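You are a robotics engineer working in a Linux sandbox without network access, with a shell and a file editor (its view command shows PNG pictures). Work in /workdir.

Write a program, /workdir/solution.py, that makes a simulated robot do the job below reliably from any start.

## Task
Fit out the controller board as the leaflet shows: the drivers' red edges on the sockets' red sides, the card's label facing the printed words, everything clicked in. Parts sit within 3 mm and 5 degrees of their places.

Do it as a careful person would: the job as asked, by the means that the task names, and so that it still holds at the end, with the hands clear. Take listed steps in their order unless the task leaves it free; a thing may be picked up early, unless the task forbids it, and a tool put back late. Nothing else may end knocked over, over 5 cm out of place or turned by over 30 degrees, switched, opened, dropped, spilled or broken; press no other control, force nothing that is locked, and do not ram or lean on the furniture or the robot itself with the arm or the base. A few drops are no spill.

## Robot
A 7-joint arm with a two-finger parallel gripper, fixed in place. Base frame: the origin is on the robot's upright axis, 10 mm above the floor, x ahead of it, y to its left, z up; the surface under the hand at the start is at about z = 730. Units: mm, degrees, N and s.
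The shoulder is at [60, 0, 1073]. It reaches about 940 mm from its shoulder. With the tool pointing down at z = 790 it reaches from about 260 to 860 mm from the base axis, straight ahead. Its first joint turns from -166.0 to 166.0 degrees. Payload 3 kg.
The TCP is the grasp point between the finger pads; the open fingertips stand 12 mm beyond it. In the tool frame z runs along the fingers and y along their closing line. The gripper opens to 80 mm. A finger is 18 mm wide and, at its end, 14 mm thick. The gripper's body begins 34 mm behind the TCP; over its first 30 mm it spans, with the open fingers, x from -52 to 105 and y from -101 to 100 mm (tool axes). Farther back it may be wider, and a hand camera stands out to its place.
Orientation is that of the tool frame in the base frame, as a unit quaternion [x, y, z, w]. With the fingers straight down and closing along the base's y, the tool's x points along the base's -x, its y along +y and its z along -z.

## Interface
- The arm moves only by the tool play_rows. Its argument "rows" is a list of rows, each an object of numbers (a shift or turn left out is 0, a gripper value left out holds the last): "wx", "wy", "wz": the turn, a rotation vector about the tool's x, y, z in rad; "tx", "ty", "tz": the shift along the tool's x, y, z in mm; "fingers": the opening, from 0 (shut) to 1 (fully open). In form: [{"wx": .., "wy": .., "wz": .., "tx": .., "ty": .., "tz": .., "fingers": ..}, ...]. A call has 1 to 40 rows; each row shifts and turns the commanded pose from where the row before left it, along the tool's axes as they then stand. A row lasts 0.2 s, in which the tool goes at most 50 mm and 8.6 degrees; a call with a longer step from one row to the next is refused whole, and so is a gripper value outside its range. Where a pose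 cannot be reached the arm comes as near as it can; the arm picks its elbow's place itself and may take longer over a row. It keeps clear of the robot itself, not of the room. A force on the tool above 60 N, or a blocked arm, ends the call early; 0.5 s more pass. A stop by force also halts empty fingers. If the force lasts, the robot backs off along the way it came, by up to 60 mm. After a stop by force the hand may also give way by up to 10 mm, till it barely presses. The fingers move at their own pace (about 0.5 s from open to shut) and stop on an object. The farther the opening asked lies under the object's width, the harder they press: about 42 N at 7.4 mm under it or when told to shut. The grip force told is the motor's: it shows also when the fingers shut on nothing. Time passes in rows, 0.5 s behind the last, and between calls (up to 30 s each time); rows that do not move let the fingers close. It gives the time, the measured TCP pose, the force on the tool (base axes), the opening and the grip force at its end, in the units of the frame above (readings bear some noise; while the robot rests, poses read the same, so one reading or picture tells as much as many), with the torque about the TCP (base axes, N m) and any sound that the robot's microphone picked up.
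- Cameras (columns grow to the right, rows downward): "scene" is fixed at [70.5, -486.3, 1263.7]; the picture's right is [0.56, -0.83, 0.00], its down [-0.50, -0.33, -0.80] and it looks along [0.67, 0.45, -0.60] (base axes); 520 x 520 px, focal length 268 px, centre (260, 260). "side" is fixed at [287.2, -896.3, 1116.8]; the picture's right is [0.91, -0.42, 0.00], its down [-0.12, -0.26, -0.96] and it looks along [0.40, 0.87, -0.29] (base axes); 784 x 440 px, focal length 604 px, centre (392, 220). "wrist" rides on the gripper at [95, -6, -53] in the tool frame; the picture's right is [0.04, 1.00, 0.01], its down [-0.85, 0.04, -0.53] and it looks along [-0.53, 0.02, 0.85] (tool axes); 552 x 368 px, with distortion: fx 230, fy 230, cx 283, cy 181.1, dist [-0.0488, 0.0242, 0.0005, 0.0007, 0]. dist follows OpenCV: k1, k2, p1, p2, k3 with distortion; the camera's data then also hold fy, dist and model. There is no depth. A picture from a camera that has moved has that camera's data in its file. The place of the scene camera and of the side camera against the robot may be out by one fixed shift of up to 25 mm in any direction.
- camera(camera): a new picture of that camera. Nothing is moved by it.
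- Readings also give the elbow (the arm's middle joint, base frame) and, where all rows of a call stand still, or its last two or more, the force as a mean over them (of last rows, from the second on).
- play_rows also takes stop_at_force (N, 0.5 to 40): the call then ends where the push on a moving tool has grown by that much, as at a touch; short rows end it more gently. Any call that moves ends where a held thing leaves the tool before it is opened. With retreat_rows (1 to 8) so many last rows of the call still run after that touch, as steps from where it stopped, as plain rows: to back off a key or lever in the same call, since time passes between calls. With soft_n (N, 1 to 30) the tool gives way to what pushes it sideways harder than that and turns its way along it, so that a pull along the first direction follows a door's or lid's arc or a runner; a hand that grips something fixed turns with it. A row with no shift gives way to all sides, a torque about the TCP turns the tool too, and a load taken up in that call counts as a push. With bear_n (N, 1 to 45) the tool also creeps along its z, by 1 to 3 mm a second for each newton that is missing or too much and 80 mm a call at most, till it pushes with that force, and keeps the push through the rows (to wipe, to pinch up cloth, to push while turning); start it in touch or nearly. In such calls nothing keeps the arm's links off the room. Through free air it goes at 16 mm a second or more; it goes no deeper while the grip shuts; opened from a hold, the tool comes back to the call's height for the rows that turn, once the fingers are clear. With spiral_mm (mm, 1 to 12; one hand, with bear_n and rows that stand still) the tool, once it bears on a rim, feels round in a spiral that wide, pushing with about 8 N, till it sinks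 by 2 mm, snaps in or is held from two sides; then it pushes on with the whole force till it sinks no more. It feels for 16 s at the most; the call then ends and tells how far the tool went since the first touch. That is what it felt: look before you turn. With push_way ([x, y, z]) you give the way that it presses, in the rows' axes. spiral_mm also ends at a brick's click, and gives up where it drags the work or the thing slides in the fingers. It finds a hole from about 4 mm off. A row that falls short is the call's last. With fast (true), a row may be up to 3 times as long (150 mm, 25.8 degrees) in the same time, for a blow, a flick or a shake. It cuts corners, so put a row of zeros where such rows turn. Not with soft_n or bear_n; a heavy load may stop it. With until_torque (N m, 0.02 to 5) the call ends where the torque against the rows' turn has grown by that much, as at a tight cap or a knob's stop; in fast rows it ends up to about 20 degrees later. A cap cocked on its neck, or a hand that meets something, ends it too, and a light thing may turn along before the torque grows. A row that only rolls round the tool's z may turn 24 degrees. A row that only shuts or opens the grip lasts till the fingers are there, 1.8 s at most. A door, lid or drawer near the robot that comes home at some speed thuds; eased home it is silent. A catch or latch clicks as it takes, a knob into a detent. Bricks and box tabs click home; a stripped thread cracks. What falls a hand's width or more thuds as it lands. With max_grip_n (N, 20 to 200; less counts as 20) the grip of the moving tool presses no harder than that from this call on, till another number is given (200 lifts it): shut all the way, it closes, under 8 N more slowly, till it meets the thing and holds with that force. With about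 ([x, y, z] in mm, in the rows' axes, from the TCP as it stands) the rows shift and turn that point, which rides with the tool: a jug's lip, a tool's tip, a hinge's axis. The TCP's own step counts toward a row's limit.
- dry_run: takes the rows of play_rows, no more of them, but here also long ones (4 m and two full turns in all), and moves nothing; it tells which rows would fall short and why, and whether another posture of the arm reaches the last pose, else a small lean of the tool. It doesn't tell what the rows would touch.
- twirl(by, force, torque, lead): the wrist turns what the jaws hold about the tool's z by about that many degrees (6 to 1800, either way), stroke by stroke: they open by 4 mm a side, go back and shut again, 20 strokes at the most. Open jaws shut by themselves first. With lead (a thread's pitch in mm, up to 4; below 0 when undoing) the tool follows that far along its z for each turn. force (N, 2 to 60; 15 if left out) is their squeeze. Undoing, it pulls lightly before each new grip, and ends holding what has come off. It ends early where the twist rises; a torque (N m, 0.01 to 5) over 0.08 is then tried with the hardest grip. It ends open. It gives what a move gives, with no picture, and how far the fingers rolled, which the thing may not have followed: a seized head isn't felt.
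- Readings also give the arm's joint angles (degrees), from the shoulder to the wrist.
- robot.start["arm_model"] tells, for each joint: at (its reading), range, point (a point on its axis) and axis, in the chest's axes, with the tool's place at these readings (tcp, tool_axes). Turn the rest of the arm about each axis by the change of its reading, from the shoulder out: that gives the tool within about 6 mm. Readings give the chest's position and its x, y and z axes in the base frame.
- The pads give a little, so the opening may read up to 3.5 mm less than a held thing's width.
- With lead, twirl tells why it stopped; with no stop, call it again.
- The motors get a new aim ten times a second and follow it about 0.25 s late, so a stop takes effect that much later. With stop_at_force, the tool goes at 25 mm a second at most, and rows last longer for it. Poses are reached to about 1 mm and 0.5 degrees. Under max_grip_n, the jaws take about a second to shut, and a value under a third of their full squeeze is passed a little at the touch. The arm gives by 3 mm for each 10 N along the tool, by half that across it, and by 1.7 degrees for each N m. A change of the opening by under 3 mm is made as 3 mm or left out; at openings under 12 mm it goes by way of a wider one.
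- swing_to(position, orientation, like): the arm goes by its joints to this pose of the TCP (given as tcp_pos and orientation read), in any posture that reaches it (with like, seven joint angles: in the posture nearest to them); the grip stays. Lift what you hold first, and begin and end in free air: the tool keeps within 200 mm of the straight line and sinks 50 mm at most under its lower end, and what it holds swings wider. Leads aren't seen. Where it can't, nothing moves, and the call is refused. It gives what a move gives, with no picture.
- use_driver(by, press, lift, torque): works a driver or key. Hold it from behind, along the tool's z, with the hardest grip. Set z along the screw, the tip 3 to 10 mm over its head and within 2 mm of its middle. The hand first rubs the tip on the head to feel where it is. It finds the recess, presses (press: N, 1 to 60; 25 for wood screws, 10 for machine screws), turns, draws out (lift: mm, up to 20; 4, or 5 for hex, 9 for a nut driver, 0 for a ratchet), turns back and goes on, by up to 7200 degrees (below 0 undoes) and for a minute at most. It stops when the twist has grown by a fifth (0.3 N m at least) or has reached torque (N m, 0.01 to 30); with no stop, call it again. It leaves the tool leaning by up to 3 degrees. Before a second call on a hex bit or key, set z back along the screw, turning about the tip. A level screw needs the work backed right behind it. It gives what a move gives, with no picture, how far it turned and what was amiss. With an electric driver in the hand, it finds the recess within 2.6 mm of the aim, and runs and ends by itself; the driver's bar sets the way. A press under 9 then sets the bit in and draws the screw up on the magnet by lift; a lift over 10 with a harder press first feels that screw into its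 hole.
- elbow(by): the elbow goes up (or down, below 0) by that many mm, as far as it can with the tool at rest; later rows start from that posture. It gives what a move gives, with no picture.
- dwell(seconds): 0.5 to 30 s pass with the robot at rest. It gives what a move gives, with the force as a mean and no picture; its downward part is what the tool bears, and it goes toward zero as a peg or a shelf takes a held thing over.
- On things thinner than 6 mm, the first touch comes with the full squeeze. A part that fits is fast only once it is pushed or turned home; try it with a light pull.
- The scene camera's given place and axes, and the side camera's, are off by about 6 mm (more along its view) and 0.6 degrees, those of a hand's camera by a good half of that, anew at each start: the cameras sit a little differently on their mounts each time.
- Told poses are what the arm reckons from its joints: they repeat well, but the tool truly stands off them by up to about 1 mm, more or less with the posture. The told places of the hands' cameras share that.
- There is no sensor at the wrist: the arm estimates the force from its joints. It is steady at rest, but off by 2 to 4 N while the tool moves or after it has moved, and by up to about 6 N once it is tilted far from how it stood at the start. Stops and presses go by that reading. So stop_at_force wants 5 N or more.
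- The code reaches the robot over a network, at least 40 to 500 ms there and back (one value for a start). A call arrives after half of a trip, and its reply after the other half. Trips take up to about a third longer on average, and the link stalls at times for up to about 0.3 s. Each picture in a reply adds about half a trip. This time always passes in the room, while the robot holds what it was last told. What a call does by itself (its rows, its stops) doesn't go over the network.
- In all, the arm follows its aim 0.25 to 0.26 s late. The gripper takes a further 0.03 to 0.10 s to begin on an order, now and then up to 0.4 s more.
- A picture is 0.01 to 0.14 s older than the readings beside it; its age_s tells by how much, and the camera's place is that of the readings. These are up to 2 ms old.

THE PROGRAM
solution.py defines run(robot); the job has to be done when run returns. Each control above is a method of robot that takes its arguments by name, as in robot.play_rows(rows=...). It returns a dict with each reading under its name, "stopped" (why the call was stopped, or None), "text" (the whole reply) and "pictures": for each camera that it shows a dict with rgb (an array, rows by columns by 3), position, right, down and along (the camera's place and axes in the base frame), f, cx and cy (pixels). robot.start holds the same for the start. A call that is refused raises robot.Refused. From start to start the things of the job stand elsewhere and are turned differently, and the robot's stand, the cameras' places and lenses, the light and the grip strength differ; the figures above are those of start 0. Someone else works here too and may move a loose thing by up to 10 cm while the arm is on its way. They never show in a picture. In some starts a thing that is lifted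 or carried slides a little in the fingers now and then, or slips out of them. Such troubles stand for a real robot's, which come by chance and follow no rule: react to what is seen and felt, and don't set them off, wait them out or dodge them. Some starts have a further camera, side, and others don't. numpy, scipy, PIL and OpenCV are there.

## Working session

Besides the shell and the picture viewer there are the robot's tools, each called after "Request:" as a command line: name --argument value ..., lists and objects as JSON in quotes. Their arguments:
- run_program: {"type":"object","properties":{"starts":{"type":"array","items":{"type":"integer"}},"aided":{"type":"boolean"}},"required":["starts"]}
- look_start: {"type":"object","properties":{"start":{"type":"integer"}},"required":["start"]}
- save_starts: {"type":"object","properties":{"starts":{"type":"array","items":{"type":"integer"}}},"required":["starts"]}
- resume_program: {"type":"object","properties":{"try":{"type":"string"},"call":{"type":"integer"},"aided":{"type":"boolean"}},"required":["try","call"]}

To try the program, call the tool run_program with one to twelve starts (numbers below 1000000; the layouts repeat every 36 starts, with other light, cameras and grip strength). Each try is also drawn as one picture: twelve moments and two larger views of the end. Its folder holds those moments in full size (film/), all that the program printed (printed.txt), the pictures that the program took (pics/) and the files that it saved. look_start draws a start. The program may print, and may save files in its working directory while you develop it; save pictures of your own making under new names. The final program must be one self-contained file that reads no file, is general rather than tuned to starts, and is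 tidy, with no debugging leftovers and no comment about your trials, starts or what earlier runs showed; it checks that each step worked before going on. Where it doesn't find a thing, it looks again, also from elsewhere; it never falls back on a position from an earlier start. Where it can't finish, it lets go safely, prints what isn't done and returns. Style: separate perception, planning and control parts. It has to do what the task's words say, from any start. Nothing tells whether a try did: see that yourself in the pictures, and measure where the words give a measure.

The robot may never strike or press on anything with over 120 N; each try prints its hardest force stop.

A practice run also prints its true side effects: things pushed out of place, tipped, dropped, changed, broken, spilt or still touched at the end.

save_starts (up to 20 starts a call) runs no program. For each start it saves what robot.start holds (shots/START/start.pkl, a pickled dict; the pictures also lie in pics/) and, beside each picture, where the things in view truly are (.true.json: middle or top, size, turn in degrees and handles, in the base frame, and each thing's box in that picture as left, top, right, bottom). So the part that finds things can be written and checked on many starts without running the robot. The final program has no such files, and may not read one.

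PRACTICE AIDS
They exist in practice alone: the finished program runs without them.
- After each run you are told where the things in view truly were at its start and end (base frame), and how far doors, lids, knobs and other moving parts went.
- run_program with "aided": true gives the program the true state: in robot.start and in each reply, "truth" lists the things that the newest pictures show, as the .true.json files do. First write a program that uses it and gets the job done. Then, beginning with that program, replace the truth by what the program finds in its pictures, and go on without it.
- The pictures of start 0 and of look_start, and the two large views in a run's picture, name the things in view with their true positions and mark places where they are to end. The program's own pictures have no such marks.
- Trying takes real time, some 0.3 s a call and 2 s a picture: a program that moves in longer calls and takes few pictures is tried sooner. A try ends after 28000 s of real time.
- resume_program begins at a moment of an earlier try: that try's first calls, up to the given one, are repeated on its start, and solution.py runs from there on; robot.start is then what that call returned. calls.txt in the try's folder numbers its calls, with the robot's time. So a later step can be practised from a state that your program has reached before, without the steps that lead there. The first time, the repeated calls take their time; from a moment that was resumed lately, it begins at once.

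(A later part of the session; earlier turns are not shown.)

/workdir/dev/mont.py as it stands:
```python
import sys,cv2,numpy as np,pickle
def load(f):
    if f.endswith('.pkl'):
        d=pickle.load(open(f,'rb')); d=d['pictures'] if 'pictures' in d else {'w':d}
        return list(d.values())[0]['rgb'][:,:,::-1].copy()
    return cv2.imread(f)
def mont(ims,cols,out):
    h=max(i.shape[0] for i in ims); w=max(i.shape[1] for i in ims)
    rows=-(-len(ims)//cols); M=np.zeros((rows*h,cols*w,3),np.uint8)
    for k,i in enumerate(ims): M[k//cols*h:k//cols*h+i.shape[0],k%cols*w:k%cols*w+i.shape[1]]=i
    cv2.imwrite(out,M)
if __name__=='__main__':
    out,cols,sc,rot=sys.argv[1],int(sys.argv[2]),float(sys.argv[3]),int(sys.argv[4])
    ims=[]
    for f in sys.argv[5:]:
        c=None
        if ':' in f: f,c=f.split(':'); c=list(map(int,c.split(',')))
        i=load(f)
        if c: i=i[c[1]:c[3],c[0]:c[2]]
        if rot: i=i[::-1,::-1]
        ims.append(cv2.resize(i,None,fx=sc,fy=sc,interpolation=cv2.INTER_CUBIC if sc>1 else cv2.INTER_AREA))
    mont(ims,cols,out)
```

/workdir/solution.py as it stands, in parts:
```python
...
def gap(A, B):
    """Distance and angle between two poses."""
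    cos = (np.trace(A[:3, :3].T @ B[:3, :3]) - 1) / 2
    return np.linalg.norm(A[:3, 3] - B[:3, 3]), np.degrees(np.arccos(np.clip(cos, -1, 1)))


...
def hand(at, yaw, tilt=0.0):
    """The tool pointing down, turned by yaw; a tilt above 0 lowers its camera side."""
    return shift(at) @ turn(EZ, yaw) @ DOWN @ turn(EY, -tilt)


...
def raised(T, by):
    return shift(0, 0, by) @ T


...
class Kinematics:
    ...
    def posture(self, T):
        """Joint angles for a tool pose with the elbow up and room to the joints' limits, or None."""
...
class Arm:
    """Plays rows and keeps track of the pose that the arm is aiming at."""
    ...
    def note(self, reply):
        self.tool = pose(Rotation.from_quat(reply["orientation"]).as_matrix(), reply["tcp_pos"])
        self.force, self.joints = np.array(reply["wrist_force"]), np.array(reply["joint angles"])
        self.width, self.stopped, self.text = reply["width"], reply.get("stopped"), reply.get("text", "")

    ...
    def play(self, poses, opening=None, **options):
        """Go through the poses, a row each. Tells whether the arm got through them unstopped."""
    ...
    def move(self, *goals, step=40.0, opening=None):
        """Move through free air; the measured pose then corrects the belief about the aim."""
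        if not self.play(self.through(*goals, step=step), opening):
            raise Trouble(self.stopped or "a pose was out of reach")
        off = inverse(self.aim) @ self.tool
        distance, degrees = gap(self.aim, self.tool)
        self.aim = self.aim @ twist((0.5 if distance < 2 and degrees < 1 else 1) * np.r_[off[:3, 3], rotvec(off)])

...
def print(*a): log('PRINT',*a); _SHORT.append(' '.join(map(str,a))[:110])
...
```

```bash
cd /workdir && cat src/70_job.py; cat dev/hooks.py
```

```text
# ======================================================================================
# Control: the job
# ======================================================================================

class Job:
    CALIBRATION_VIEWS = ((-90, -5, 60, 150), (0, -25, 10, 175), (90, -30, 0, 175), (90, 3, 95, 140), (180, 0, 70, 140))
    FEELING = ((0, 0), (1, 0), (-1, 0), (0, 1), (0, -1), (2, 0), (-2, 0), (1, 1), (-1, 1), (1, -1), (-1, -1))

    def __init__(self, robot):
        self.robot, self.arm, self.kinematics = robot, Arm(robot), Kinematics(robot.start)
        self.bracket = apply(inverse(self.arm.tool), robot.start["pictures"]["wrist"]["position"])
        self.world = self.planner = self.held = self.grasp = None
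        self.lost = []

    # ---- finding things

    def kit_guesses(self):
        """Rough poses of the kit: from the fixed cameras first, then from looks around."""
        around = (600, 0, 748)
        for name in ("scene", "side"):
            if name in self.robot.start["pictures"]:
                yield spot_kit(View(self.robot.start["pictures"][name]), around)[1]
        for way in (0, 35, -35, 65, -65):
            self.arm.move(hand(apply(turn(EZ, way), (480, 0, 1120)), way, -10))
            yield spot_kit(self.arm.look(), around)[1]

    def take_bearings(self):
        """Measure the kit, the camera's seat and the leaflet. Gives the views taken."""
        for kit in self.kit_guesses():
            way, front = heading(kit[:3, 3]), heading(kit[:3, 1])
            if abs(wrap(front - way)) > 70 or not 420 < np.hypot(*kit[:2, 3]) < 820:
                continue
            self.arm.move(hand(apply(kit, (60, -120, 270)), front, 10), opening=80)
            wide = self.arm.look()
            self.arm.move(eye_at(apply(kit, (0, -90, 210)), front, -10, self.bracket))
            views = [self.arm.look()]
            spots = [spot_controller(views[0], kit, 0.965, 70)]
            if spots[0][0] < 0.45:
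                continue
            kit = shift(*spots[0][1][:2, 3], kit[2, 3] + 4) @ turn(EZ, heading(spots[0][1][:3, 0]))
            for yaw, tilt, back, height in self.CALIBRATION_VIEWS:
                T = eye_at(kit[:3, 3] + apply(turn(EZ, way + yaw), (-back, 0, height)), way + yaw, tilt, self.bracket)
                if self.kinematics.posture(T) is not None:
                    self.arm.move(T)
                    view = self.arm.look()
                    spot = spot_controller(view, kit, 0.965, 70)
                    if spot[0] > 0.5:
                        views.append(view)
                        spots.append(spot)
            if len(views) > 3:
                kit, scale, self.arm.mount = calibrate(views, spots)
                for view in (wide, *views):
                    view.set_mount(self.arm.mount)
                self.world = World([wide, *views], kit, scale)
                self.world.leaflet.pose = find_leaflet([wide, views[0]], kit, self.world.table)
                for seat in self.world.seats[:len(DRIVER_SOCKETS)]:
                    seat.home = seat.home @ turn(EZ, 90 + 90 * red_side(views, self.world, seat))
                self.planner = Planner(self.kinematics, self.world)
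                return [wide, *views]
        raise Trouble("the controller board was not found")

    def sweep(self, spots, height):
        """Look down from above spots in the kit's frame."""
        views = []
        for x, y in spots:
            T = self.planner.overlook(apply(self.world.kit.pose, (x, y, height)), self.bracket, hand_yaw(self.arm.aim))
            if T is not None and self.planner.route(self.arm.aim, T):
                self.travel(T, opening=80)
                views.append(self.arm.look())
        return views

    def search(self, views=()):
        """Look over the table for the parts whose places are not known, closer and wider while some are missing."""
        world, views = self.world, list(views)
        sweeps = [([(-230, 100), (0, 110), (230, 100), (260, -100), (0, -130), (-260, -100)], 235),
                  ([(-330, -20), (-200, 20), (-300, 150), (-120, 170), (120, 130), (320, 90), (190, 10), (340, -40),
                    (150, -160), (0, -20), (-150, -160)], 165),
                  ([(-400, -180), (-150, -250), (150, -250), (420, -180), (430, 40), (-250, 250), (-420, 220)], 235)]
        for spots, height in sweeps:
            views += self.sweep(spots, height)
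            self.follow_kit(views)
            self.forget_moved(views)
            missing = sorted((part for part in world.parts if part.pose is None),
                             key=lambda part: (SEARCH_ORDER.index(part.colour), -part.shape.radius))
            survey = Survey(views, world, {part.colour for part in missing})
            for part in missing:
                sighting = survey.sight(part, 5)
                if sighting and not self.accept(part, sighting, 0.1) and sighting.merit > 0.4:
                    self.inspect(part, apply(sighting.pose, part.shape.middle))
                if part.pose is not None:
                    survey.strike_out(part)
                if world.heaps is None:
                    world.heaps = survey.heaps()
                    survey.strike_out(world.heaps)
            self.lost = [part for part in world.parts if part.pose is None]
            if not self.lost:
                return

    def follow_kit(self, views):
        """Find the kit again if it has slid."""
        world = self.world
        near = best_views(views, world.board.middle, 2)
        if near and not world.refit(world.board, near):
            share, T, _ = spot_controller(near[0], world.board.pose, world.scale, 130)
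            if share > 0.5:
                world.kit.pose = world.board.pose = shift(*T[:2, 3], world.board.pose[2, 3]) @ turn(EZ, heading(T[:3, 0]))
                world.refit(world.board, near)

    def forget_moved(self, views):
        for part in self.world.parts:
            if part.pose is not None and not part.seated and colour_misses(views, self.world, part):
                part.pose = None

    @staticmethod
    def accept(part, sighting, caution=0.0):
        sure = sighting is not None and sighting.merit > LEAST_MERIT[part.kind] + caution
        part.pose, part.resting = (sighting.pose, sighting.resting) if sure else (None, False)
        return sure

    def look_at(self, point, yaw, size=0.0):
        poses = self.planner.viewpoints(point, yaw, size, self.load())
        if not poses:
            raise Trouble("there is no way to look at a place")
        views = []
        for T in sorted(poses, key=lambda T: gap(T, self.arm.aim)[0]):
            self.travel(T)
            views.append(self.arm.look())
        return views

    def inspect(self, part, point):
        """Measure the pose of a part that lies near a point. Tells whether it is there."""
        world, size, views = self.world, 45 * (part.kind == "fan"), []
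        upright = part.pose is not None and angle(part.pose[:3, 2], EZ) < 20
        yaw = heading(part.pose[:3, 0]) + 180 if upright else hand_yaw(self.arm.aim)
        for _ in range(2):
            views += self.look_at(point, yaw, size)
            sighting = Finder(views, world, part, point).search()
            if sighting.merit < LEAST_MERIT[part.kind] + 0.3:
                others = Survey(views, world, [part.colour], point, (110, 110)).sight(part, 2)
                sighting = max(filter(None, (sighting, others)), key=lambda found: found.merit)
            middle = apply(sighting.pose, part.shape.middle)
            plain = sighting.resting and sighting.merit > LEAST_MERIT[part.kind] + 0.2 and np.linalg.norm(middle - point) < 30
            if plain or sighting.merit < 0.4:
                break
            point, yaw = middle, hand_yaw(self.arm.aim)
            yaw += 90 if yaw < heading(point) + 45 else -90
        self.accept(part, sighting)
        self.forget_moved(views)
        return part.pose is not None

    # ---- handling parts

    def load(self):
        return apply(self.grasp.hold, self.held.shape.skin.points[::5]) if self.held else NO_LOAD

    def travel(self, goal, opening=None):
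        route = self.planner.route(self.arm.aim, goal, self.load())
        if route is None:
            raise Trouble("there is no route for the hand")
        if abs(self.arm.joints[2]) > 45:
            self.arm.move(route[0])
            self.arm.note(self.robot.elbow(by=150))
        self.arm.move(*route, opening=opening)
        if self.held and self.arm.width < 0.4:
            raise Trouble("the part slipped out")

    def pick(self, part, grasp):
        arm, above = self.arm, raised(grasp.tool, 27)
        self.travel(above, opening=grasp.opening)
        arm.settle(above)
        if arm.lower(raised(grasp.tool, 2.5), 4, 9) > 1.5 or arm.creep(grasp.tool) > 2:
            raise Trouble("the fingers met something on the way down")
        arm.grip(0)
        if not -2.8 < arm.width - grasp.width < 1.5 or arm.width < 0.4:
            arm.grip(grasp.opening)
            raise Trouble("the fingers did not close on the part as planned")
        off = inverse(arm.tool) @ grasp.tool
        self.held, part.pose = part, None
        self.grasp = grasp._replace(hold=twist(np.r_[off[:3, 3], rotvec(off)] * [1, 0, 1, 0, 1, 0]) @ grasp.hold)
        arm.move(raised(arm.aim, 16), step=8)

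    def check_hold(self, views):
        """Take note of a slide of the held part. Tells whether it slid."""
        found = find_hold(views, self.world, self.held, self.grasp.hold).pose
        was, now = (apply(T, self.held.shape.middle) for T in (self.grasp.hold, found))
        aside = np.linalg.norm(np.cross(now - was, unit(was - self.bracket)))
        slid = aside > 1.8 or np.linalg.norm(now - was) > 5 or gap(found, self.grasp.hold)[1] > 7.5
        if slid:
            self.grasp = self.grasp._replace(hold=found)
        return slid

    def release(self, play):
        self.arm.grip(self.grasp.width + play)
        self.held.pose, self.held.resting = self.arm.tool @ self.grasp.hold, False
        self.held = None
        self.arm.move(raised(self.arm.aim, 24), step=12)

    def put(self, seat, purpose):
        """Stand or lay the held part down."""
        arm, part = self.arm, self.held
        stands = self.world.stands(part.kind)
        if purpose == "stand" and stands:
            views = self.look_at(np.mean(stands, 0)[:3, 3], heading(self.world.kit.pose[:3, 1]))
            self.world.refit(self.world.kit, views)
        else:
            self.travel(raised(arm.aim, 30))
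            views = [arm.look()]
        self.check_hold(views)
        terrain = Terrain(self.world)
        places = (self.planner.place(part, self.grasp, seat, way, terrain) for way in (purpose, "lay", "shift"))
        place = next(filter(None, places), None)
        if place is None:
            raise Trouble("there is no room to put the part down")
        self.travel(raised(place.tool, place.entry + 14))
        for x, y in self.FEELING[:7] if place.entry else self.FEELING[:1]:
            goal = shift(self.world.kit.pose[:3, :3] @ (1.6 * y, 1.1 * x, 0)) @ place.tool
            if arm.lower(raised(goal, place.entry + 2.5), 4, 8) < 1.5:
                if place.entry:
                    arm.settle(raised(goal, place.entry + 2))
                arm.creep(goal)
            if not place.entry or arm.tool[2, 3] < goal[2, 3] + place.entry - 2.5:
                return self.release(10 if place.entry else 14)
            arm.move(raised(arm.aim, 4))
        raise Trouble("the part did not go into its holder")

    def insert(self, seat):
        """Push the held part into its seat and let go. Tells whether it clicked."""
        arm, world = self.arm, self.world
        goal = world.home(seat) @ inverse(self.grasp.hold)
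        views = self.look_at(world.home(seat)[:3, 3], hand_yaw(goal))
        if not world.refit(world.board, views):
            self.follow_kit(views)
        self.check_hold(views)
        home = world.home(seat) @ inverse(self.grasp.hold)
        if not self.planner.may_seat(self.held, self.grasp):
            raise Trouble("the part has slid in the fingers")
        self.travel(raised(home, seat.depth + 14))
        for x, y in self.FEELING:
            goal = home @ shift(1.7 * x, 1.7 * y, 0)
            if arm.lower(raised(goal, seat.depth + 3.5), 4, 8) > 1.5:
                raise Trouble("the part met something above its seat")
            arm.settle(raised(goal, seat.depth + 2.2))
            rest, lowest = arm.force, goal[2, 3] - 2
            arm.lower(raised(goal, -1), 0.9, 6)
            clicked, touch = arm.press(rest, 4.5, lowest), arm.tool[2, 3] - goal[2, 3]
            clicked, height = clicked or arm.press(rest, 21, lowest), arm.tool[2, 3] - goal[2, 3]
            entered = height < 2.6 if self.held.kind == "fan" else height < seat.depth - 1.8 or touch - height > 0.7
            if clicked or entered:
                clicked = clicked or arm.press(rest, 50, lowest)
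                if clicked or arm.tool[2, 3] < goal[2, 3] + seat.depth - 2:
                    arm.ease()
                    self.release(9)
                    return clicked
            arm.move(raised(goal, seat.depth + 4), step=8)
        raise Trouble("the part did not go into its seat")

    def press_top(self, part, seat):
        """Press a part that stands in its seat home with the shut fingertips. Tells whether it clicked."""
        arm = self.arm
        goal = self.world.home(seat) @ hand((0, 0, part.shape.corners[:, 2].max() + 12), 180)
        goal = goal if self.planner.reaches(goal) else goal @ HALF_TURN
        self.travel(raised(goal, seat.depth + 5), opening=0)
        arm.settle(raised(goal, seat.depth + 5))
        rest = arm.force
        arm.lower(raised(goal, -1), 1, 6)
        clicked = arm.press(rest, 48, goal[2, 3] - 2)
        arm.move(raised(goal, seat.depth + 15), step=10)
        return clicked

    def check_seat(self, part, seat):
        """Look at a part in its seat. Gives how far off home it is in mm and degrees, or None if it is not there."""
        world = self.world
        middle, front = apply(world.home(seat), part.shape.middle), heading(world.board.pose[:3, 1])
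        views = self.look_at(middle, front + 45 * (part.kind != "card"), 45 * (part.kind == "fan"))
        world.refit(world.board, views)
        sighting = Finder(views, world, part, middle).refine(world.home(seat), False, loyalty=0.1)
        if sighting.merit < 0.85:
            return None
        part.pose = sighting.pose
        return gap(sighting.pose, world.home(seat))

    def fit(self, seat):
        """Bring a part into a seat, by as many regrasps as it takes."""
        part, setbacks = None, []
        for _ in range(16):
            try:
                self.free_hand()
                if any(other.pose is None for other in self.world.parts if other not in self.lost):
                    self.search()
                loose = [other for other in self.world.parts if other.shape is seat.shape and not other.seated and other.pose is not None]
                if not loose:
                    return
                part = min(loose, key=lambda other: np.linalg.norm(other.middle - self.planner.bench[0][0]) * (other is not part)
                           + 1000 * setbacks.count(other))
                if not self.inspect(part, part.middle):
                    continue
                grasp, purpose = self.planner.plan(part, seat)
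                if grasp is None:
                    setbacks.append(part)
                    self.make_room(part, seat)
                    continue
                self.pick(part, grasp)
                if purpose != "seat":
                    self.put(seat, purpose)
                elif self.finish_seat(part, seat, self.insert(seat)):
                    return
            except Trouble as trouble:
                print(f"{seat.name}: {trouble}; trying again.")
                self.arm.back_off()

    def finish_seat(self, part, seat, clicked):
        off = self.check_seat(part, seat)
        if off and not clicked and off[0] < seat.depth + 1 and off[1] < 20:
            clicked = self.press_top(part, seat)
            off = self.check_seat(part, seat)
        if off and off[0] < (3 if clicked else 1.2) and off[1] < (20 if clicked else 5):
            part.pose, part.seated, seat.part = self.world.home(seat), True, part
        return part.seated

    def make_room(self, part, seat):
        other = self.planner.hindrance(part, seat)
        if other and self.inspect(other, other.middle):
            grasp, purpose = self.planner.plan(other, None)
            if grasp:
                self.pick(other, grasp)
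                self.put(None, purpose)

    def free_hand(self):
        """After a trouble: lay a part that is still held on the bench, or look where it fell."""
        part = self.held
        if part and self.arm.width > 0.4:
            self.put(None, "lay")
        elif part:
            self.held = None
            self.inspect(part, np.r_[self.arm.tool[:2, 3], self.world.table + 12])

    def work(self):
        self.search(self.take_bearings())
        for seat in self.world.seats:
            self.fit(seat)

    def leave(self):
        """Let go of whatever is held, and take the hand clear of the work."""
        with contextlib.suppress(Trouble):
            self.free_hand()
        if self.held:
            self.arm.lower(raised(self.arm.aim, self.world.table + 12 - self.arm.aim[2, 3]), 4, 6)
            self.release(12)
        self.travel(hand(apply(self.world.kit.pose, (0, -110, 170)), hand_yaw(self.arm.aim)))


def run(robot):
    job = Job(robot)
    for step in (job.work, job.leave):
        try:
            step()
        except (Trouble, robot.Refused) as trouble:
            print("Stopped:", trouble)
        if job.planner is None:
            print("Not done: nothing is fitted.")
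            return
    undone = [seat.name for seat in job.world.seats if seat.part is None]
    print("Not done: " + ", ".join(undone) if undone else "All parts are clicked in.")


# ---------------- development hooks
import pickle,time,traceback
np.set_printoptions(precision=1,suppress=True,linewidth=200)
_LOG=open('log.txt','w'); _D=dict(views=[],events=[]); _J=[None]; _T=[0.0]; _TRUTH={}; _N=[0]; _print=print; _SHORT=[]
def log(*a): _print(f'[{_N[0]} {_T[0]:.0f}s]',*a,file=_LOG,flush=True)
def print(*a): log('PRINT',*a); _SHORT.append(' '.join(map(str,a))[:110])
def _tilt(T): return np.degrees(np.arctan2(-T[2,0],-T[2,2]))
def _loc(p): return apply(inverse(_J[0].world.kit.pose),p)
def _name(p): return p.kind+('' if p.kind in('driver','card','fan') else p.colour[0] if p.kind=='fuse' else '4' if p.shape.radius>17 else '2')
def _true(part,T):
    m=apply(T,part.shape.middle); L=[t for t in _TRUTH.get('now',[]) if {'fan':'bracket'}.get(part.kind,part.kind) in t['name']]
    if not L: return ''
    t=min(L,key=lambda t:np.linalg.norm(m-t['centre'])); return f"TRUE off {m-t['centre']} tilt {t.get('tilt')}"
def _state():
    w=_J[0].world
    return dict(kit=w.kit.pose,board=w.board.pose,leaflet=w.leaflet.pose,heaps=w.heaps and w.heaps.shape and (w.heaps.shape.boxes,w.heaps.pose),parts=[(p.pose,p.resting,p.seated) for p in w.parts],seats=[s.part and w.parts.index(s.part) for s in w.seats])
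def _wrap(cls,name):
    old=getattr(cls,name) if cls else globals()[name]
    def deco(f):
        new=lambda *a,**k:f(old,*a,**k)
        setattr(cls,name,new) if cls else globals().__setitem__(name,new)
    return deco
class _R:
    def __init__(s,r): s.r=r; s.start=r.start; s.Refused=r.Refused
    def __getattr__(s,n):
        def call(**k):
            o=getattr(s.r,n)(**k); _N[0]+=1
            if n=='camera':
                if o.get('truth') is not None: _TRUTH['now']=o['truth']
                _TRUTH['pic']=o['pictures']['wrist']
            else:
                _T[0]=o['t']; ex=[l[:120] for l in o['text'].split('\n') if l.startswith(('heard','stopped')) or 'reach' in l or 'leant' in l or 'slid' in l or 'left' in l]
                if ex or n!='play_rows': log('   ',n,ex,'F',o['wrist_force'],'w',o['width'],'q3',o['joint angles'][2])
            return o
        return call
@_wrap(Arm,'look')
def _(old,s):
    v=old(s); v.i=len(_D['views']); p=dict(_TRUTH['pic']); p['rgb']=cv2.imencode('.png',p['rgb'])[1]
    _D['views'].append(dict(picture=p,tool=s.tool,width=s.width,truth=_TRUTH.get('now'),call=_N[0])); return v
def _sig(f,S,what):
    log(' ',what,_name(f.part),'ev',len(_D['events']),'v',[v.i for v in f.views],'at',_loc(apply(S.pose,f.shape.middle)),'tilt %.0f m %.2f c %.2f p %.2f e %.2f'%(angle(S.pose[:3,2],EZ),S.merit,S.colour,S.pattern,S.edges),'rest' if S.resting else 'free',_true(f.part,S.pose))
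    _D['events'].append(dict(what=what,part=f.world.parts.index(f.part),views=[v.i for v in f.views],point=f.point,pose=S.pose,merit=S.merit,state=_state()))
@_wrap(Finder,'search')
def _(old,f): S=old(f); _sig(f,S,'search'); return S
@_wrap(Finder,'refine')
def _(old,f,T,r,area=None,**k):
    S=old(f,T,r,area,**k)
    if area is None: _sig(f,S,'refine'); log('     off',(inverse(T)@S.pose)[:3,3],'%.1f'%gap(T,S.pose)[1])
    return S
@_wrap(None,'find_hold')
def _(old,views,world,part,hold):
    S=old(views,world,part,hold); m=part.shape.middle
    log('  hold',_name(part),'ev',len(_D['events']),'v',[v.i for v in views],'d',apply(S.pose,m)-apply(hold,m),'rot %.1f'%np.degrees(rotvec(S.pose@inverse(hold)))[1],'c %.2f e %.2f'%(S.colour,S.edges),S.pattern,_true(part,views[-1].tool@hold))
    _D['events'].append(dict(what='hold',part=world.parts.index(part),views=[v.i for v in views],hold=hold,pose=S.pose,state=_state())); return S
@_wrap(World,'refit')
def _(old,w,thing,views):
    T=thing.pose; r=old(w,thing,views); D=inverse(T)@thing.pose; log('  refit','kit' if thing is w.kit else 'board',[v.i for v in views],r,D[:2,3],'%.2f'%heading(D[:3,0])); return r
@_wrap(Planner,'plan')
def _(old,p,part,seat,*a,**k):
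    t=time.time(); g,why=old(p,part,seat,*a,**k)
    log('  plan',_name(part),'ev',len(_D['events']),why,g and 'tilt %.0f yaw %.0f m %.2f bite %.2f w %.1f open %.1f'%(_tilt(g.tool),hand_yaw(g.tool),g.merit,g.bite,g.width,g.opening),'%.1fs'%(time.time()-t))
    _D['events'].append(dict(what='plan',part=p.world.parts.index(part),seat=seat and p.world.seats.index(seat),state=_state())); return g,why
@_wrap(Arm,'lower')
def _(old,a,goal,step,force):
    r=old(a,goal,step,force)
    if step<2 or a.stopped: log('    lower %.1f'%r,'xy',(a.tool-goal)[:2,3],'tilt %.0f'%_tilt(goal),'F',a.force)
    return r
@_wrap(Arm,'creep')
def _(old,a,goal):
    r=old(a,goal); log('    creep %.1f'%r,'xy',(a.tool-goal)[:2,3],'tilt %.0f'%_tilt(goal),'F',a.force); return r
@_wrap(Arm,'press')
def _(old,a,rest,force,lowest):
    r=old(a,rest,force,lowest); log('    press',force,r,'h %.1f'%(a.tool[2,3]-lowest-2),'F',a.force-rest); return r
@_wrap(Arm,'grip')
def _(old,a,w,**k): old(a,w,**k); w or log('    grip',a.width)
@_wrap(Job,'fit')
def _(old,j,seat): log('FIT',seat.name); return old(j,seat)
@_wrap(Job,'search')
def _(old,j,*a): log('SEARCH',[_name(p) for p in j.world.parts if p.pose is None]); a or _SHORT.append('search'); return old(j,*a)
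@_wrap(Job,'__init__')
def _(old,j,r): _J[0]=j; old(j,r)
@_wrap(None,'run')
def _(old,robot):
    t=time.time(); c=time.process_time()
    try: old(_R(robot))
    except Exception: log(traceback.format_exc()); _SHORT.append(traceback.format_exc()[-400:])
    j=_J[0]; w=j.world
    _D.update(mount=j.arm.mount,start={k:v for k,v in robot.start.items() if k!='pictures'},scale=w and w.scale,table=w and w.table,palette=w and vars(w.palette))
    pickle.dump(_D,open('data.pkl','wb'))
    _print(' | '.join(_SHORT)[-700:],f'[sim {_T[0]:.0f}s real {time.time()-t:.0f}s cpu {time.process_time()-c:.0f}s calls {_N[0]} pics {len(_D["views"])}]')
```

```bash
cd /workdir && cat dev/ed.py dev/ev.py dev/tl.py dev/lg dev/py dev/lib.py; ls; ls runs 2>/dev/null | tail -30
```

```text
import sys
def sub(f,a,b,n=1):
    f='/workdir/'+f if '/' in f else __import__('glob').glob(f'/workdir/src/{f}*.py')[0]
    s=open(f).read(); assert s.count(a)>=1 and (n==0 or s.count(a)==n),(f,a[:60],s.count(a)); open(f,'w').write(s.replace(a,b))
def cut(f,a,z,b):
    """replace from a up to (not including) z"""
    f='/workdir/'+f if '/' in f else __import__('glob').glob(f'/workdir/src/{f}*.py')[0]
    s=open(f).read(); assert s.count(a)==1,(f,a,s.count(a)); i=s.index(a); j=s.index(z,i+1) if z else len(s); open(f,'w').write(s[:i]+b+s[j:])
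from lib import *
class Run:
    def __init__(s,name):
        s.dir=glob.glob(f'/workdir/runs/{name}')[0]; s.d=d=pickle.load(open(s.dir+'/data.pkl','rb')); s.cache={}; s.events=d['events']
    def view(s,i):
        if i not in s.cache:
            e=s.d['views'][i]; p=dict(e['picture']); p['rgb']=cv2.imdecode(p['rgb'],1)
            v=View(p,e['tool'],e['width'],s.d['mount']); v.raw=p['rgb']; v.i=i; v.truth=e['truth']; s.cache[i]=v
            if len(s.cache)>40: s.cache.pop(next(iter(s.cache)))
        return s.cache[i]
    def world(s,k):
        st=s.events[k]['state']; d=s.d
        if not hasattr(s,'w'):
            w=World.__new__(World); w.scale,w.table=d['scale'],d['table']; w.palette=Palette.__new__(Palette); vars(w.palette).update(d['palette'])
            w.kit,w.board=Thing(Shape(draw_kit(),w.scale,2.5)),Thing(Shape(draw_controller(),w.scale,2.0)); w.leaflet=Thing(Shape(draw_leaflet(),1.0,50))
            w.parts,w.seats=list_kit(w.scale); s.w=w
        w=s.w; w.kit.pose,w.board.pose,w.leaflet.pose=st['kit'],st['board'],st['leaflet']
        w.heaps=Thing(Shape(([(None,b) for b in st['heaps'][0]],[]),1.0),st['heaps'][1]) if st['heaps'] else Thing(None)
        for p,(T,r,se) in zip(w.parts,st['parts']): p.pose,p.resting,p.seated=T,r,se
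        for se,i in zip(w.seats,st.get('seats',[None]*11)): se.part=None if i is None else w.parts[i]
        return w
    def ev(s,k):
        e=s.events[k]; w=s.world(k); return e,w,w.parts[e['part']],[s.view(i) for i in e.get('views',[])]
def draw(v,shape,T,mm=22,size=200,col=(0,255,0),c=None,plain=False):
    im,A=crop(v,apply(T,shape.middle) if c is None else c,mm,size)
    if not plain:
        m=EdgeMatch(v,shape,T,1.5)
        for p in v.project(apply(T,m.points))@A[:,:2].T+A[:,2]: cv2.circle(im,tuple(np.int32(p*4)),2,col,-1,cv2.LINE_AA,2)
    return im
def grid(ims,n,f='/tmp/o.png'):
    h,w=ims[0].shape[:2]; ims=list(ims)+[np.zeros_like(ims[0])]*(-len(ims)%n)
    cv2.imwrite(f,np.vstack([np.hstack(ims[i:i+n]) for i in range(0,len(ims),n)]))
def label(im,t): cv2.putText(im,str(t),(2,12),0,0.42,(255,255,255),2); cv2.putText(im,str(t),(2,12),0,0.42,(0,0,0),1); return im
if __name__=='__main__':
    r=Run(sys.argv[1]); ims=[]; plain='-p' in sys.argv
    for k in [int(a) for a in sys.argv[2:] if a[0]!='-']:
        e,w,part,vs=r.ev(k)
        for v in vs:
            T=v.tool@e['pose'] if e['what']=='hold' else e['pose']
            ims.append(label(draw(v,part.shape,T,max(22,part.shape.radius*1.3),240,plain=plain),f'e{k} v{v.i}'))
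    grid(ims,min(len(ims),6 if len(ims)>8 else 4))
def overlay(v,w,things=None,k=1.3):
    im=cv2.resize(np.ascontiguousarray(v.raw[:,:,::-1]),None,fx=k,fy=k,interpolation=cv2.INTER_CUBIC)
    for t in things or (w.kit,w.board):
        m=EdgeMatch(v,t.shape,t.pose,1.5,[(o.pose,o.shape.boxes) for o in (w.kit,w.board) if o is not t])
        for p in (v.project(apply(t.pose,m.points))+.5)*k-.5: cv2.circle(im,tuple(np.int32(p*4)),2,(255,0,255),-1,cv2.LINE_AA,2)
    return label(im,f'v{v.i}')
def tru(v,w,name):
    return [(apply(inverse(w.kit.pose),t['centre']).round(1),round(wrap(t['yaw']-heading(w.kit.pose[:3,0])),1),t.get('size'),t.get('tilt')) for t in v.truth if name in t['name']]
import pickle,sys,glob,numpy as np
d=pickle.load(open(glob.glob(f'/workdir/runs/{sys.argv[1]}')[0]+'/data.pkl','rb')); last={}; thr=float(sys.argv[2])
for i,v in enumerate(d['views']):
    for t in v['truth'] or []:
        n=t['name']
        if any(k in n for k in sys.argv[3:]):
            s=np.array([*t['centre'],t['yaw'],t.get('tilt') or 0])
            if n not in last or np.abs(s-last[n]).max()>thr: print(f"v{i} c{v['call']} {n[:14]}",s.astype(int).tolist()); last[n]=s
#!/bin/bash
# usage: lg RUN [from] [to]
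sed -e 's/play_rows \["stopped in row \([0-9]*\): the force on the tool changed.*line,[^]]*\]/touch r\1/' -e 's/"stopped in row [0-9]*: the force on the tool changed.*line,[^]]*\]/touch]/' -e 's/TRUE off/T/' -e 's/  */ /g' /workdir/runs/$1/log.txt | cut -c1-${W:-170} | sed -n "${2:-1},${3:-\$}p"
#!/bin/bash
PYTHONPATH=$PYTHONPATH:/workdir/dev OMP_NUM_THREADS=1 OPENBLAS_NUM_THREADS=1 exec python "$@"
import glob,sys,pickle,time,json
sys.path.insert(0,'/workdir/dev')
_src=''.join(open(f).read() for f in sorted(glob.glob('/workdir/src/*.py')))
open('/tmp/all.py','w').write(_src)
exec(compile(_src,'/tmp/all.py','exec'))
np.set_printoptions(precision=2,suppress=True,linewidth=200)
from mont import mont
from truths import things
RUNS=sorted(glob.glob('/workdir/runs/02[01]_start*/data.pkl'),key=lambda f:int(f.split('start')[1].split('/')[0]))
def load(f):
    d=pickle.load(open(f,'rb')); d['n']=int(f.split('start')[1].split('/')[0])
    for e in d['data']:
        e['view']=View(e['picture'],e['tool'],e['width'],d['mount']); e['view'].raw=e['picture']['rgb']
    return d
def crop(v,c,mm=22,size=120):
    uv=v.project(np.array(c,float)); r=v.focal[0]*mm/apply(inverse(v.pose),c)[2]; k=size/2/r
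    A=np.array([[k,0,size/2-k*uv[0]],[0,k,size/2-k*uv[1]]])
    return cv2.warpAffine(np.ascontiguousarray(v.raw[:,:,::-1]),A,(size,size),flags=cv2.INTER_CUBIC),A
dev
pics
runs
shots
solution.py
src
start0
014_start0
015_start0
016_start0
017_start0
018_start0
019_start0
020_start0
020_start2
021_start10
021_start12
021_start13
021_start16
021_start19
021_start27
021_start3
021_start33
021_start34
021_start5
021_start8
021_start9
022_start0
022_start16
023_start1
023_start2
023_start3
023_start4
023_start5
023_start6
023_start7
023_start8
```

View /workdir/start0/pics/000_wrist.png

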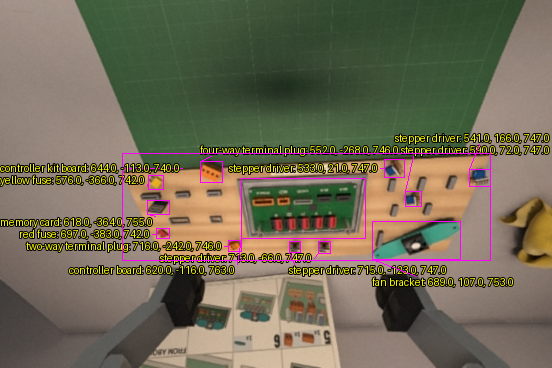

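```bash
cd /workdir && ls runs/023_start5 runs/023_start5/film; W=150 dev/lg 023_start5 1 140
```

```text
runs/023_start5:
calls.txt
data.pkl
film
film.png
log.txt
pics
printed.txt
solution.py

runs/023_start5/film:
00_0s.png
01_41s.png
02_102s.png
03_152s.png
04_215s.png
05_303s.png
06_424s.png
07_582s.png
08_799s.png
09_934s.png
10_1091s.png
11_1263s.png
[14 26s] SEARCH ['driver', 'driver', 'driver', 'driver', 'driver', 'fuser', 'fusey', 'card', 'plug2', 'plug4', 'fan']
[27 66s] refit board [6, 2] True [ 0. -0.1] -0.02
[27 66s] search fan ev 0 v [7, 6, 12, 1] at [-200.9 66.4 15.3] tilt 0 m 2.08 c 0.73 p 0.69 e 0.91 rest T [ 0.2 -0.2 -0.8] tilt 0
[27 66s] search driver ev 1 v [2, 5, 8, 4] at [28.6 86.6 6.4] tilt 104 m 1.66 c 0.37 p 0.63 e 0.88 rest T [ 0.8 -0.3 0.3] tilt 104
[27 66s] search driver ev 2 v [12, 7, 6, 11] at [-299.1 -11.9 2.2] tilt 0 m 1.60 c 0.50 p 0.63 e 0.69 rest T [ 0.6 -0.1 0. ] tilt 0
[27 66s] search driver ev 3 v [2, 8, 5, 7] at [-18.4 142.2 0.3] tilt 104 m 1.65 c 0.50 p 0.63 e 0.73 rest T [0.1 0.6 0.1] tilt 104
[27 66s] search driver ev 4 v [3, 12, 7, 6] at [-188.6 -9.7 6.3] tilt 104 m 1.50 c 0.39 p 0.63 e 0.70 rest T [0.6 0.4 0.2] tilt 104
[27 66s] search driver ev 5 v [2, 10, 6] at [ -52.9 -280.8 39.6] tilt 126 m -0.25 c 0.19 p 0.11 e 0.37 free T [-171.3 -14.2 37.4] tilt 180
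[27 66s] search driver ev 6 v [2, 10, 6] at [ -14.3 -295.3 37.6] tilt 127 m -0.32 c -0.03 p 0.13 e 0.43 free T [-187.2 -52.2 35.4] tilt 180
[27 66s] search driver ev 7 v [2, 5, 1, 3] at [ -73. -109. 2.4] tilt 180 m 1.46 c 0.34 p 0.58 e 0.73 rest T [ 1.1 -0.5 0.3] tilt 180
[27 66s] search plug4 ev 8 v [6, 10, 1, 9] at [172.3 -67.3 5.8] tilt 90 m 1.58 c 0.67 p 0.03 e 0.80 rest T [ 1.7 -0.1 -0.3] tilt 90
[27 66s] search plug2 ev 9 v [5, 9, 8, 2] at [124.8 140.4 2. ] tilt 180 m 1.61 c 0.64 p 0.04 e 0.85 rest T [ 1. 0.6 -0.2] tilt 180
[27 66s] search card ev 10 v [2, 10, 6] at [ -51.2 -280.9 32.4] tilt 26 m 0.41 c 0.55 p 0.46 e 0.41 free T [-243.5 285.1 17.2] tilt 0
[27 66s] search card ev 11 v [10, 9, 3, 0] at [224.7 -26.4 14.9] tilt 0 m 1.47 c 0.32 p 0.40 e 0.85 rest T [ 0.6 -0.1 -0.2] tilt 0
[27 66s] search fuser ev 12 v [10, 9, 3, 0] at [252.6 -96.6 -6.5] tilt 88 m 1.66 c 0.68 p 0.43 e 0.67 rest T [ 1.4 0.7 -0.6] tilt 88
[27 66s] search fusey ev 13 v [2, 1, 12, 5] at [-118.2 -113.2 -6.3] tilt 88 m 1.86 c 0.76 p 0.63 e 0.68 rest T [ 0.7 -1.2 -0.4] tilt 88
[27 66s] FIT driver 1
[31 85s] search driver ev 14 v [13, 14] at [ -73.5 -109.1 2.2] tilt 180 m 1.40 c 0.36 p 0.58 e 0.65 rest T [ 1.1 -0. 0. ] tilt 180
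[31 85s] plan driver ev 15 lay tilt 15 yaw 17 m 0.99 bite 1.18 w 18.7 open 31.8 0.4s
[35 93s] creep 0.4 xy [-0.1 0.1] tilt 15 F [ 0.7 0.7 -1.5]
[36 94s] grip 18.0
[39 96s] hold driver ev 16 v [15] d [-0.3 0.1 0.2] rot -0.9 c 0.34 e 0.96 [-1. 0. -5.] T [ 1.3 0. -0.6] tilt 180
[42 104s] creep 0.2 xy [0.6 0.3] tilt -50 F [-2.2 -1.2 -3.8]
[48 112s] search driver ev 17 v [16, 17] at [ -40.1 -200.3 -2. ] tilt 104 m 1.97 c 0.62 p 0.72 e 0.89 rest T [ 0.7 -0.9 -0.2] tilt 104
[48 112s] plan driver ev 18 stand tilt -56 yaw 89 m 0.44 bite 0.52 w 18.7 open 31.8 0.5s
[54 125s] creep 0.1 xy [ 0.2 -0.4] tilt -56 F [-0.2 5.6 0.5]
[55 126s] grip 18.0
[58 129s] hold driver ev 19 v [18] d [ 0.9 0.1 -1.7] rot -10.2 c 0.62 e 0.80 [ 1. -2. -10.] T [ 1.1 -0.6 -0.2] tilt 104
[60 132s] elbow ['out of reach, approached as far as the arm can: row 1'] F [-0.6, 4.1, -1.8] w 18.0 q3 -22.8
[63 138s] creep 1.0 xy [ 0.3 -0.5] tilt 23 F [-0.3 0.1 0. ]
[69 145s] search driver ev 20 v [19, 20] at [ -33. -199.1 2.1] tilt 0 m 1.87 c 0.58 p 0.70 e 0.84 rest T [ 0.6 -0.1 -0.1] tilt 0
[69 145s] plan driver ev 21 seat tilt 0 yaw 88 m 1.00 bite 1.00 w 12.9 open 23.9 0.0s
[75 154s] creep -0.2 xy [-0.3 0. ] tilt 0 F [ 0. 1.3 -1.3]
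[76 155s] grip 12.2
[81 161s] refit board [21, 22] True [-0.1 0.1] 0.06
[81 161s] hold driver ev 22 v [21, 22] d [-0.1 0. 0.6] rot 0.5 c 0.32 e 0.98 [1. 0. 0.] T [ 0.4 0.5 -0.5] tilt 0
[85 168s] play_rows ['heard: snap'] F [-1.1, 2.7, 3.2] w 12.2 q3 15.6
[85 168s] lower 1.0 xy [ 0.2 -0. ] tilt 0 F [-1.1 2.7 3.2]
[85 168s] press 4.5 True h -0.0 F [-0.5 1.1 4.1]
[92 177s] refit board [23, 24] True [0.1 0.4] -0.06
[92 177s] refine driver ev 23 v [23, 24] at [-44.2 22.5 21.9] tilt 1 m 1.79 c 0.39 p 0.77 e 0.80 free T [ 0.5 -0.1 -0.2] tilt 0
[92 177s] off [ 0.1 -0. 0.3] 1.2
[92 177s] FIT driver 2
[96 182s] search driver ev 24 v [25, 26] at [-188.9 -9.6 6.3] tilt 104 m 1.79 c 0.49 p 0.63 e 0.89 rest T [0.8 0.6 0.1] tilt 104
[96 182s] plan driver ev 25 lay tilt -0 yaw 170 m 0.75 bite 0.93 w 18.7 open 27.8 0.3s
[102 194s] creep 0.5 xy [0.1 0.1] tilt -0 F [-1.9 2.3 0.2]
[103 195s] grip 18.4
[106 198s] hold driver ev 26 v [27] d [ 0.2 -0.1 -0.4] rot -0.0 c 0.22 e 0.70 [0. 0. 0.] T [ 1. -0.4 -0.5] tilt 104
[109 204s] creep 0.7 xy [0.5 0.2] tilt 0 F [-1. 1.3 -1.5]
[115 211s] search driver ev 27 v [28, 29] at [ -43.9 -200.8 -2.1] tilt 104 m 1.87 c 0.51 p 0.69 e 0.91 rest T [ 0.3 -0.2 -0.2] tilt 104
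[115 211s] plan driver ev 28 stand tilt -56 yaw 88 m 0.43 bite 0.52 w 18.7 open 31.8 0.3s
[121 221s] creep 0.1 xy [ 0.2 -0.3] tilt -56 F [ 0.5 4.6 -1.7]
[122 222s] grip 18.0
[125 225s] hold driver ev 29 v [30] d [ 1.7 0. -1.8] rot -10.1 c 0.63 e 0.73 [ 2. -2. -10.] T [ 0.5 -0.2 -0.7] tilt 104
[129 232s] creep 1.5 xy [ 0.7 -0.6] tilt 28 F [-2.7 -0.4 -2.3]
[135 239s] search driver ev 30 v [31, 32] at [ -34.2 -199. 2. ] tilt 0 m 1.78 c 0.57 p 0.67 e 0.77 rest T [ 0.7 0.1 -0.2] tilt 0
[135 239s] plan driver ev 31 seat tilt -0 yaw 89 m 1.00 bite 1.00 w 12.9 open 23.9 0.0s
[141 248s] creep -0.2 xy [-0.9 -0.4] tilt -0 F [-1. 2.6 -2.1]
[142 249s] grip 12.2
[147 255s] refit board [33, 34] True [-0.1 -0.5] -0.01
[147 255s] hold driver ev 32 v [33, 34] d [0.1 0.1 0.3] rot 0.5 c 0.36 e 0.97 [1. 0. 0.] T [ 0.7 1.1 -0.2] tilt 0
[153 265s] play_rows ['heard: snap', touch] F [-0.4, 3.4, -1.1] w 12.2 q3 15.6
[153 265s] lower 0.9 xy [-0.2 0.3] tilt -0 F [-0.4 3.4 -1.1]
[153 265s] press 4.5 True h -0.1 F [-0.7 1.4 0. ]
[160 273s] refit board [35, 36] True [0.2 0.1] 0.06
[160 273s] refine driver ev 33 v [35, 36] at [-21.9 22.1 21.7] tilt 1 m 1.89 c 0.50 p 0.78 e 0.79 free T [ 0.3 -0.4 -0.5] tilt 0
[160 273s] off [ 0.2 -0. 0. ] 1.1
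[160 273s] FIT driver 3
[164 278s] search driver ev 34 v [37, 38] at [28.7 86.6 6.2] tilt 104 m 1.81 c 0.46 p 0.66 e 0.92 rest T [ 0.9 -0.3 0. ] tilt 104
[164 278s] plan driver ev 35 lay tilt -0 yaw 52 m 0.70 bite 0.64 w 18.7 open 31.9 0.3s
[170 288s] creep 0.1 xy [-0.5 0.3] tilt -0 F [-0.5 0.9 -1. ]
[171 289s] grip 18.0
[174 292s] hold driver ev 36 v [39] d [ 0.1 0.1 -0.3] rot 0.9 c 0.11 e 0.66 [0. 0. 0.] T [ 0.6 -0.2 -0.1] tilt 104
[177 298s] creep -0.1 xy [0.2 0.7] tilt -0 F [-0.4 1.5 -0.1]
[183 305s] search driver ev 37 v [40, 41] at [ -44.1 -199.9 -2.2] tilt 104 m 1.87 c 0.51 p 0.69 e 0.92 rest T [ 0.2 0.1 -0.3] tilt 104
[183 305s] plan driver ev 38 stand tilt -56 yaw 88 m 0.43 bite 0.51 w 18.7 open 31.8 0.3s
[189 315s] creep 0.2 xy [0.3 0.6] tilt -56 F [-1.3 5. -1.2]
[190 316s] grip 18.0
[193 319s] hold driver ev 39 v [42] d [-0.3 0.3 -0.5] rot -8.7 c 0.64 e 0.77 [ 0. -1. -10.] T [ 1. -0.8 0.5] tilt 104
[196 326s] creep 0.7 xy [-0.2 0.1] tilt 29 F [-1.1 0.5 -0.9]
[202 333s] search driver ev 40 v [43, 44] at [ -33.2 -199.6 2. ] tilt 0 m 1.78 c 0.58 p 0.69 e 0.76 rest T [ 0.1 0.1 -0.2] tilt 0
[202 333s] plan driver ev 41 seat tilt -0 yaw 89 m 1.00 bite 1.00 w 12.9 open 23.9 0.0s
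[208 341s] creep 0.1 xy [-0.4 -0.1] tilt -0 F [-1.2 0.8 -1.7]
[209 342s] grip 12.2
[214 349s] refit board [45, 46] True [ 0.1 -0.3] -0.08
[214 349s] hold driver ev 42 v [45, 46] d [-0.3 0. 0.3] rot 0.5 c 0.35 e 0.98 [0. 0. 0.] T [0.3 0.3 0. ] tilt 0
[218 356s] lower 1.9 xy [ 0. -0.3] tilt -0 F [-1.3 2.3 0.9]
[219 358s] play_rows ['heard: snap'] F [-3.0, 3.4, 4.0] w 12.2 q3 13.7
[219 358s] press 4.5 True h 0.0 F [-2.7 2. 6.5]
[226 366s] refit board [47, 48] True [0.1 0.6] 0.04
[226 366s] refine driver ev 43 v [47, 48] at [ 0.4 22.3 21.6] tilt 1 m 1.83 c 0.49 p 0.76 e 0.75 free T [ 0.6 0.3 -0.6] tilt 0
[226 366s] off [ 0.2 -0.1 -0.1] 1.6
[226 366s] FIT driver 4
[230 374s] search driver ev 44 v [49, 50] at [-299. -11.8 2. ] tilt 0 m 1.76 c 0.60 p 0.69 e 0.72 rest T [ 0.7 -0.2 -0.1] tilt 0
[230 374s] plan driver ev 45 seat tilt 0 yaw 48 m 1.00 bite 1.00 w 12.9 open 23.9 0.0s
[236 387s] creep -0.4 xy [0.2 0.2] tilt 0 F [-1.6 2.1 -3. ]
[237 388s] grip 12.2
[242 397s] refit board [51, 52] True [ 0.6 -0.6] -0.03
[242 397s] hold driver ev 46 v [51, 52] d [-0.7 0. 0.3] rot 0.1 c 0.45 e 0.74 [0. 0. 0.] T [ 0.2 -0.1 -0.2] tilt 0
[248 406s] play_rows ['heard: snap', touch] F [-0.5, 2.3, -0.4] w 12.2 q3 -16.5
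[248 406s] lower 1.3 xy [0.1 0.3] tilt -0 F [-0.5 2.3 -0.4]
[248 406s] press 4.5 True h 0.3 F [ 0.2 -0.7 1.9]
[255 416s] refit board [53, 54] True [-0.3 0.4] 0.01
[255 416s] refine driver ev 47 v [53, 54] at [22.8 22.3 21.6] tilt 1 m 1.86 c 0.49 p 0.78 e 0.78 free T [ 0.7 -0.1 -0.5] tilt 0
[255 416s] off [ 0.2 -0. -0. ] 0.8
[255 416s] FIT driver 5
[259 424s] search driver ev 48 v [55, 56] at [-18.1 141.9 0.2] tilt 104 m 1.76 c 0.50 p 0.69 e 0.81 rest T [-0.2 0.4 0. ] tilt 104
[259 424s] plan driver ev 49 lay tilt 0 yaw 27 m 0.18 bite 0.85 w 21.2 open 30.2 0.4s
[265 436s] creep 0.0 xy [ 0.5 -0.3] tilt 0 F [-0.4 1.4 -1.2]
[266 437s] grip 20.6
[269 440s] hold driver ev 50 v [57] d [-0.4 0.9 0.4] rot 2.0 c 0.00 e 0.74 [0. 0. 0.] T [-0.9 1.2 0.1] tilt 103
[272 446s] creep 0.3 xy [0.4 0.2] tilt -0 F [-0.7 2.9 -2.8]
[278 453s] search driver ev 51 v [58, 59] at [ -43.7 -199.8 0.5] tilt 104 m 1.46 c 0.49 p 0.56 e 0.59 rest T [ 0.3 -0.3 0.3] tilt 104
[278 453s] plan driver ev 52 stand tilt -56 yaw 84 m 0.69 bite 0.87 w 14.0 open 27.3 0.6s
[284 464s] creep 0.2 xy [-0. 0.4] tilt -56 F [-0.5 4.7 -0.2]
[285 465s] grip 13.6
[288 468s] hold driver ev 53 v [60] d [ 0.8 0.5 -0.6] rot -4.3 c 0.54 e 0.77 [ 1. -1. -5.] T [ 0.7 -0.2 -0.4] tilt 104
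[291 475s] creep 0.3 xy [-0. -0.1] tilt 33 F [-1. 2.3 -2.7]
[297 488s] elbow ['out of reach, approached as far as the arm can: row 1'] F [0.7, 2.1, -2.5] w 28.4 q3 -15.7
[299 490s] search driver ev 54 v [61, 62] at [ -36.9 -199.2 2.1] tilt 0 m 1.89 c 0.61 p 0.71 e 0.83 rest T [ 0.7 -0.2 -0. ] tilt 0
[299 490s] plan driver ev 55 seat tilt 0 yaw -2 m 1.00 bite 1.00 w 12.9 open 23.9 0.0s
[305 502s] creep 0.1 xy [0.2 0.1] tilt 0 F [ 0.6 1.8 -2.5]
[306 503s] grip 12.2
[311 511s] refit board [63, 64] True [ 0.4 -0.6] -0.11
[311 511s] hold driver ev 56 v [63, 64] d [-1.4 0.1 0.8] rot 0.5 c 0.44 e 0.65 [-1. 1. 0.] T [ 0.4 0.3 -0.2] tilt 0
[317 519s] touch r5 F [-0.7, 2.2, -1.5] w 12.2 q3 -2.9
[317 519s] lower 5.8 xy [0.6 0.1] tilt -0 F [-0.7 2.2 -1.5]
[320 523s] play_rows ['heard: snap'] F [-1.7, 2.7, 1.1] w 12.2 q3 -2.9
[320 523s] press 4.5 True h 0.1 F [-1.3 0.6 3.8]
[327 534s] refit board [65, 66] True [-0.5 0. ] 0.04
[327 534s] refine driver ev 57 v [65, 66] at [44.9 21.6 21.3] tilt 1 m 1.83 c 0.40 p 0.77 e 0.84 free T [ 0.3 -0.2 -0.8] tilt 0
[327 534s] off [ 0.3 0. -0.4] 1.4
[327 534s] FIT the red fuse
[331 540s] search fuser ev 58 v [67, 68] at [253.5 -97.6 -6.3] tilt 88 m 2.14 c 0.82 p 0.75 e 0.84 rest T [ 0.4 -0.1 -0.5] tilt 88
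[331 540s] plan fuser ev 59 lay tilt -0 yaw -150 m -0.15 bite 0.15 w 17.5 open 22.5 0.3s
[337 553s] creep 0.2 xy [-0.1 0.2] tilt -0 F [-0.6 2.8 -2.7]
[338 554s] grip 15.6
[341 557s] hold fuser ev 60 v [69] d [ 0.8 0.1 -1.8] rot -36.5 c 0.94 e 0.35 [ 1. -2. -35.] T [0.1 0.2 0.1] tilt 88
[344 563s] creep -0.1 xy [ 0.2 -0.2] tilt -36 F [-1.3 1.4 -2. ]
[350 570s] search fuser ev 61 v [70, 71] at [ -34.6 -200.2 -6.4] tilt 88 m 2.02 c 0.79 p 0.68 e 0.79 rest T [ 0.6 -0.4 -0.5] tilt 88
```

```bash
cd /workdir && cat > dev/exp_swing.py <<'EOF'

def run(robot):
    np.set_printoptions(precision=0,suppress=True,linewidth=200)
    arm=Arm(robot); kin=Kinematics(robot.start)
    def show(t): print(t,arm.joints,'pref',kin.posture(arm.aim),'gap %.1f %.1f'%gap(arm.aim,arm.tool))
    def swing(T):
        q=kin.posture(T)
        r=robot.swing_to(position=T[:3,3].tolist(),orientation=Rotation.from_matrix(T[:3,:3]).as_quat().tolist(),like=q.tolist())
        arm.note(r); arm.aim=T; show('swing t=%.1f'%r['t']); return r
    spot=np.array([480,-40,830.])
    for k in range(3):
        for tilt in (0,-56,33,0):
            try: arm.move(hand(spot,88,tilt))
            except Trouble as e: print(e)
            show(f'tilt {tilt}')
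    r=swing(hand(spot,88,0)); print(r['text'])
    arm.play([arm.aim]); show('still')
    arm.play([raised(arm.aim,5)]); show('up')
    swing(hand(spot,88,-56)); swing(hand(spot,88,33)); swing(hand(spot,88,33)); arm.move(raised(arm.aim,-30)); show('down')
    swing(hand(spot+[100,100,60],-100,0)); swing(hand(spot+[100,100,60],190,0))
EOF
cat src/*.py dev/exp_swing.py > solution.py
```

```text
(no output)
```

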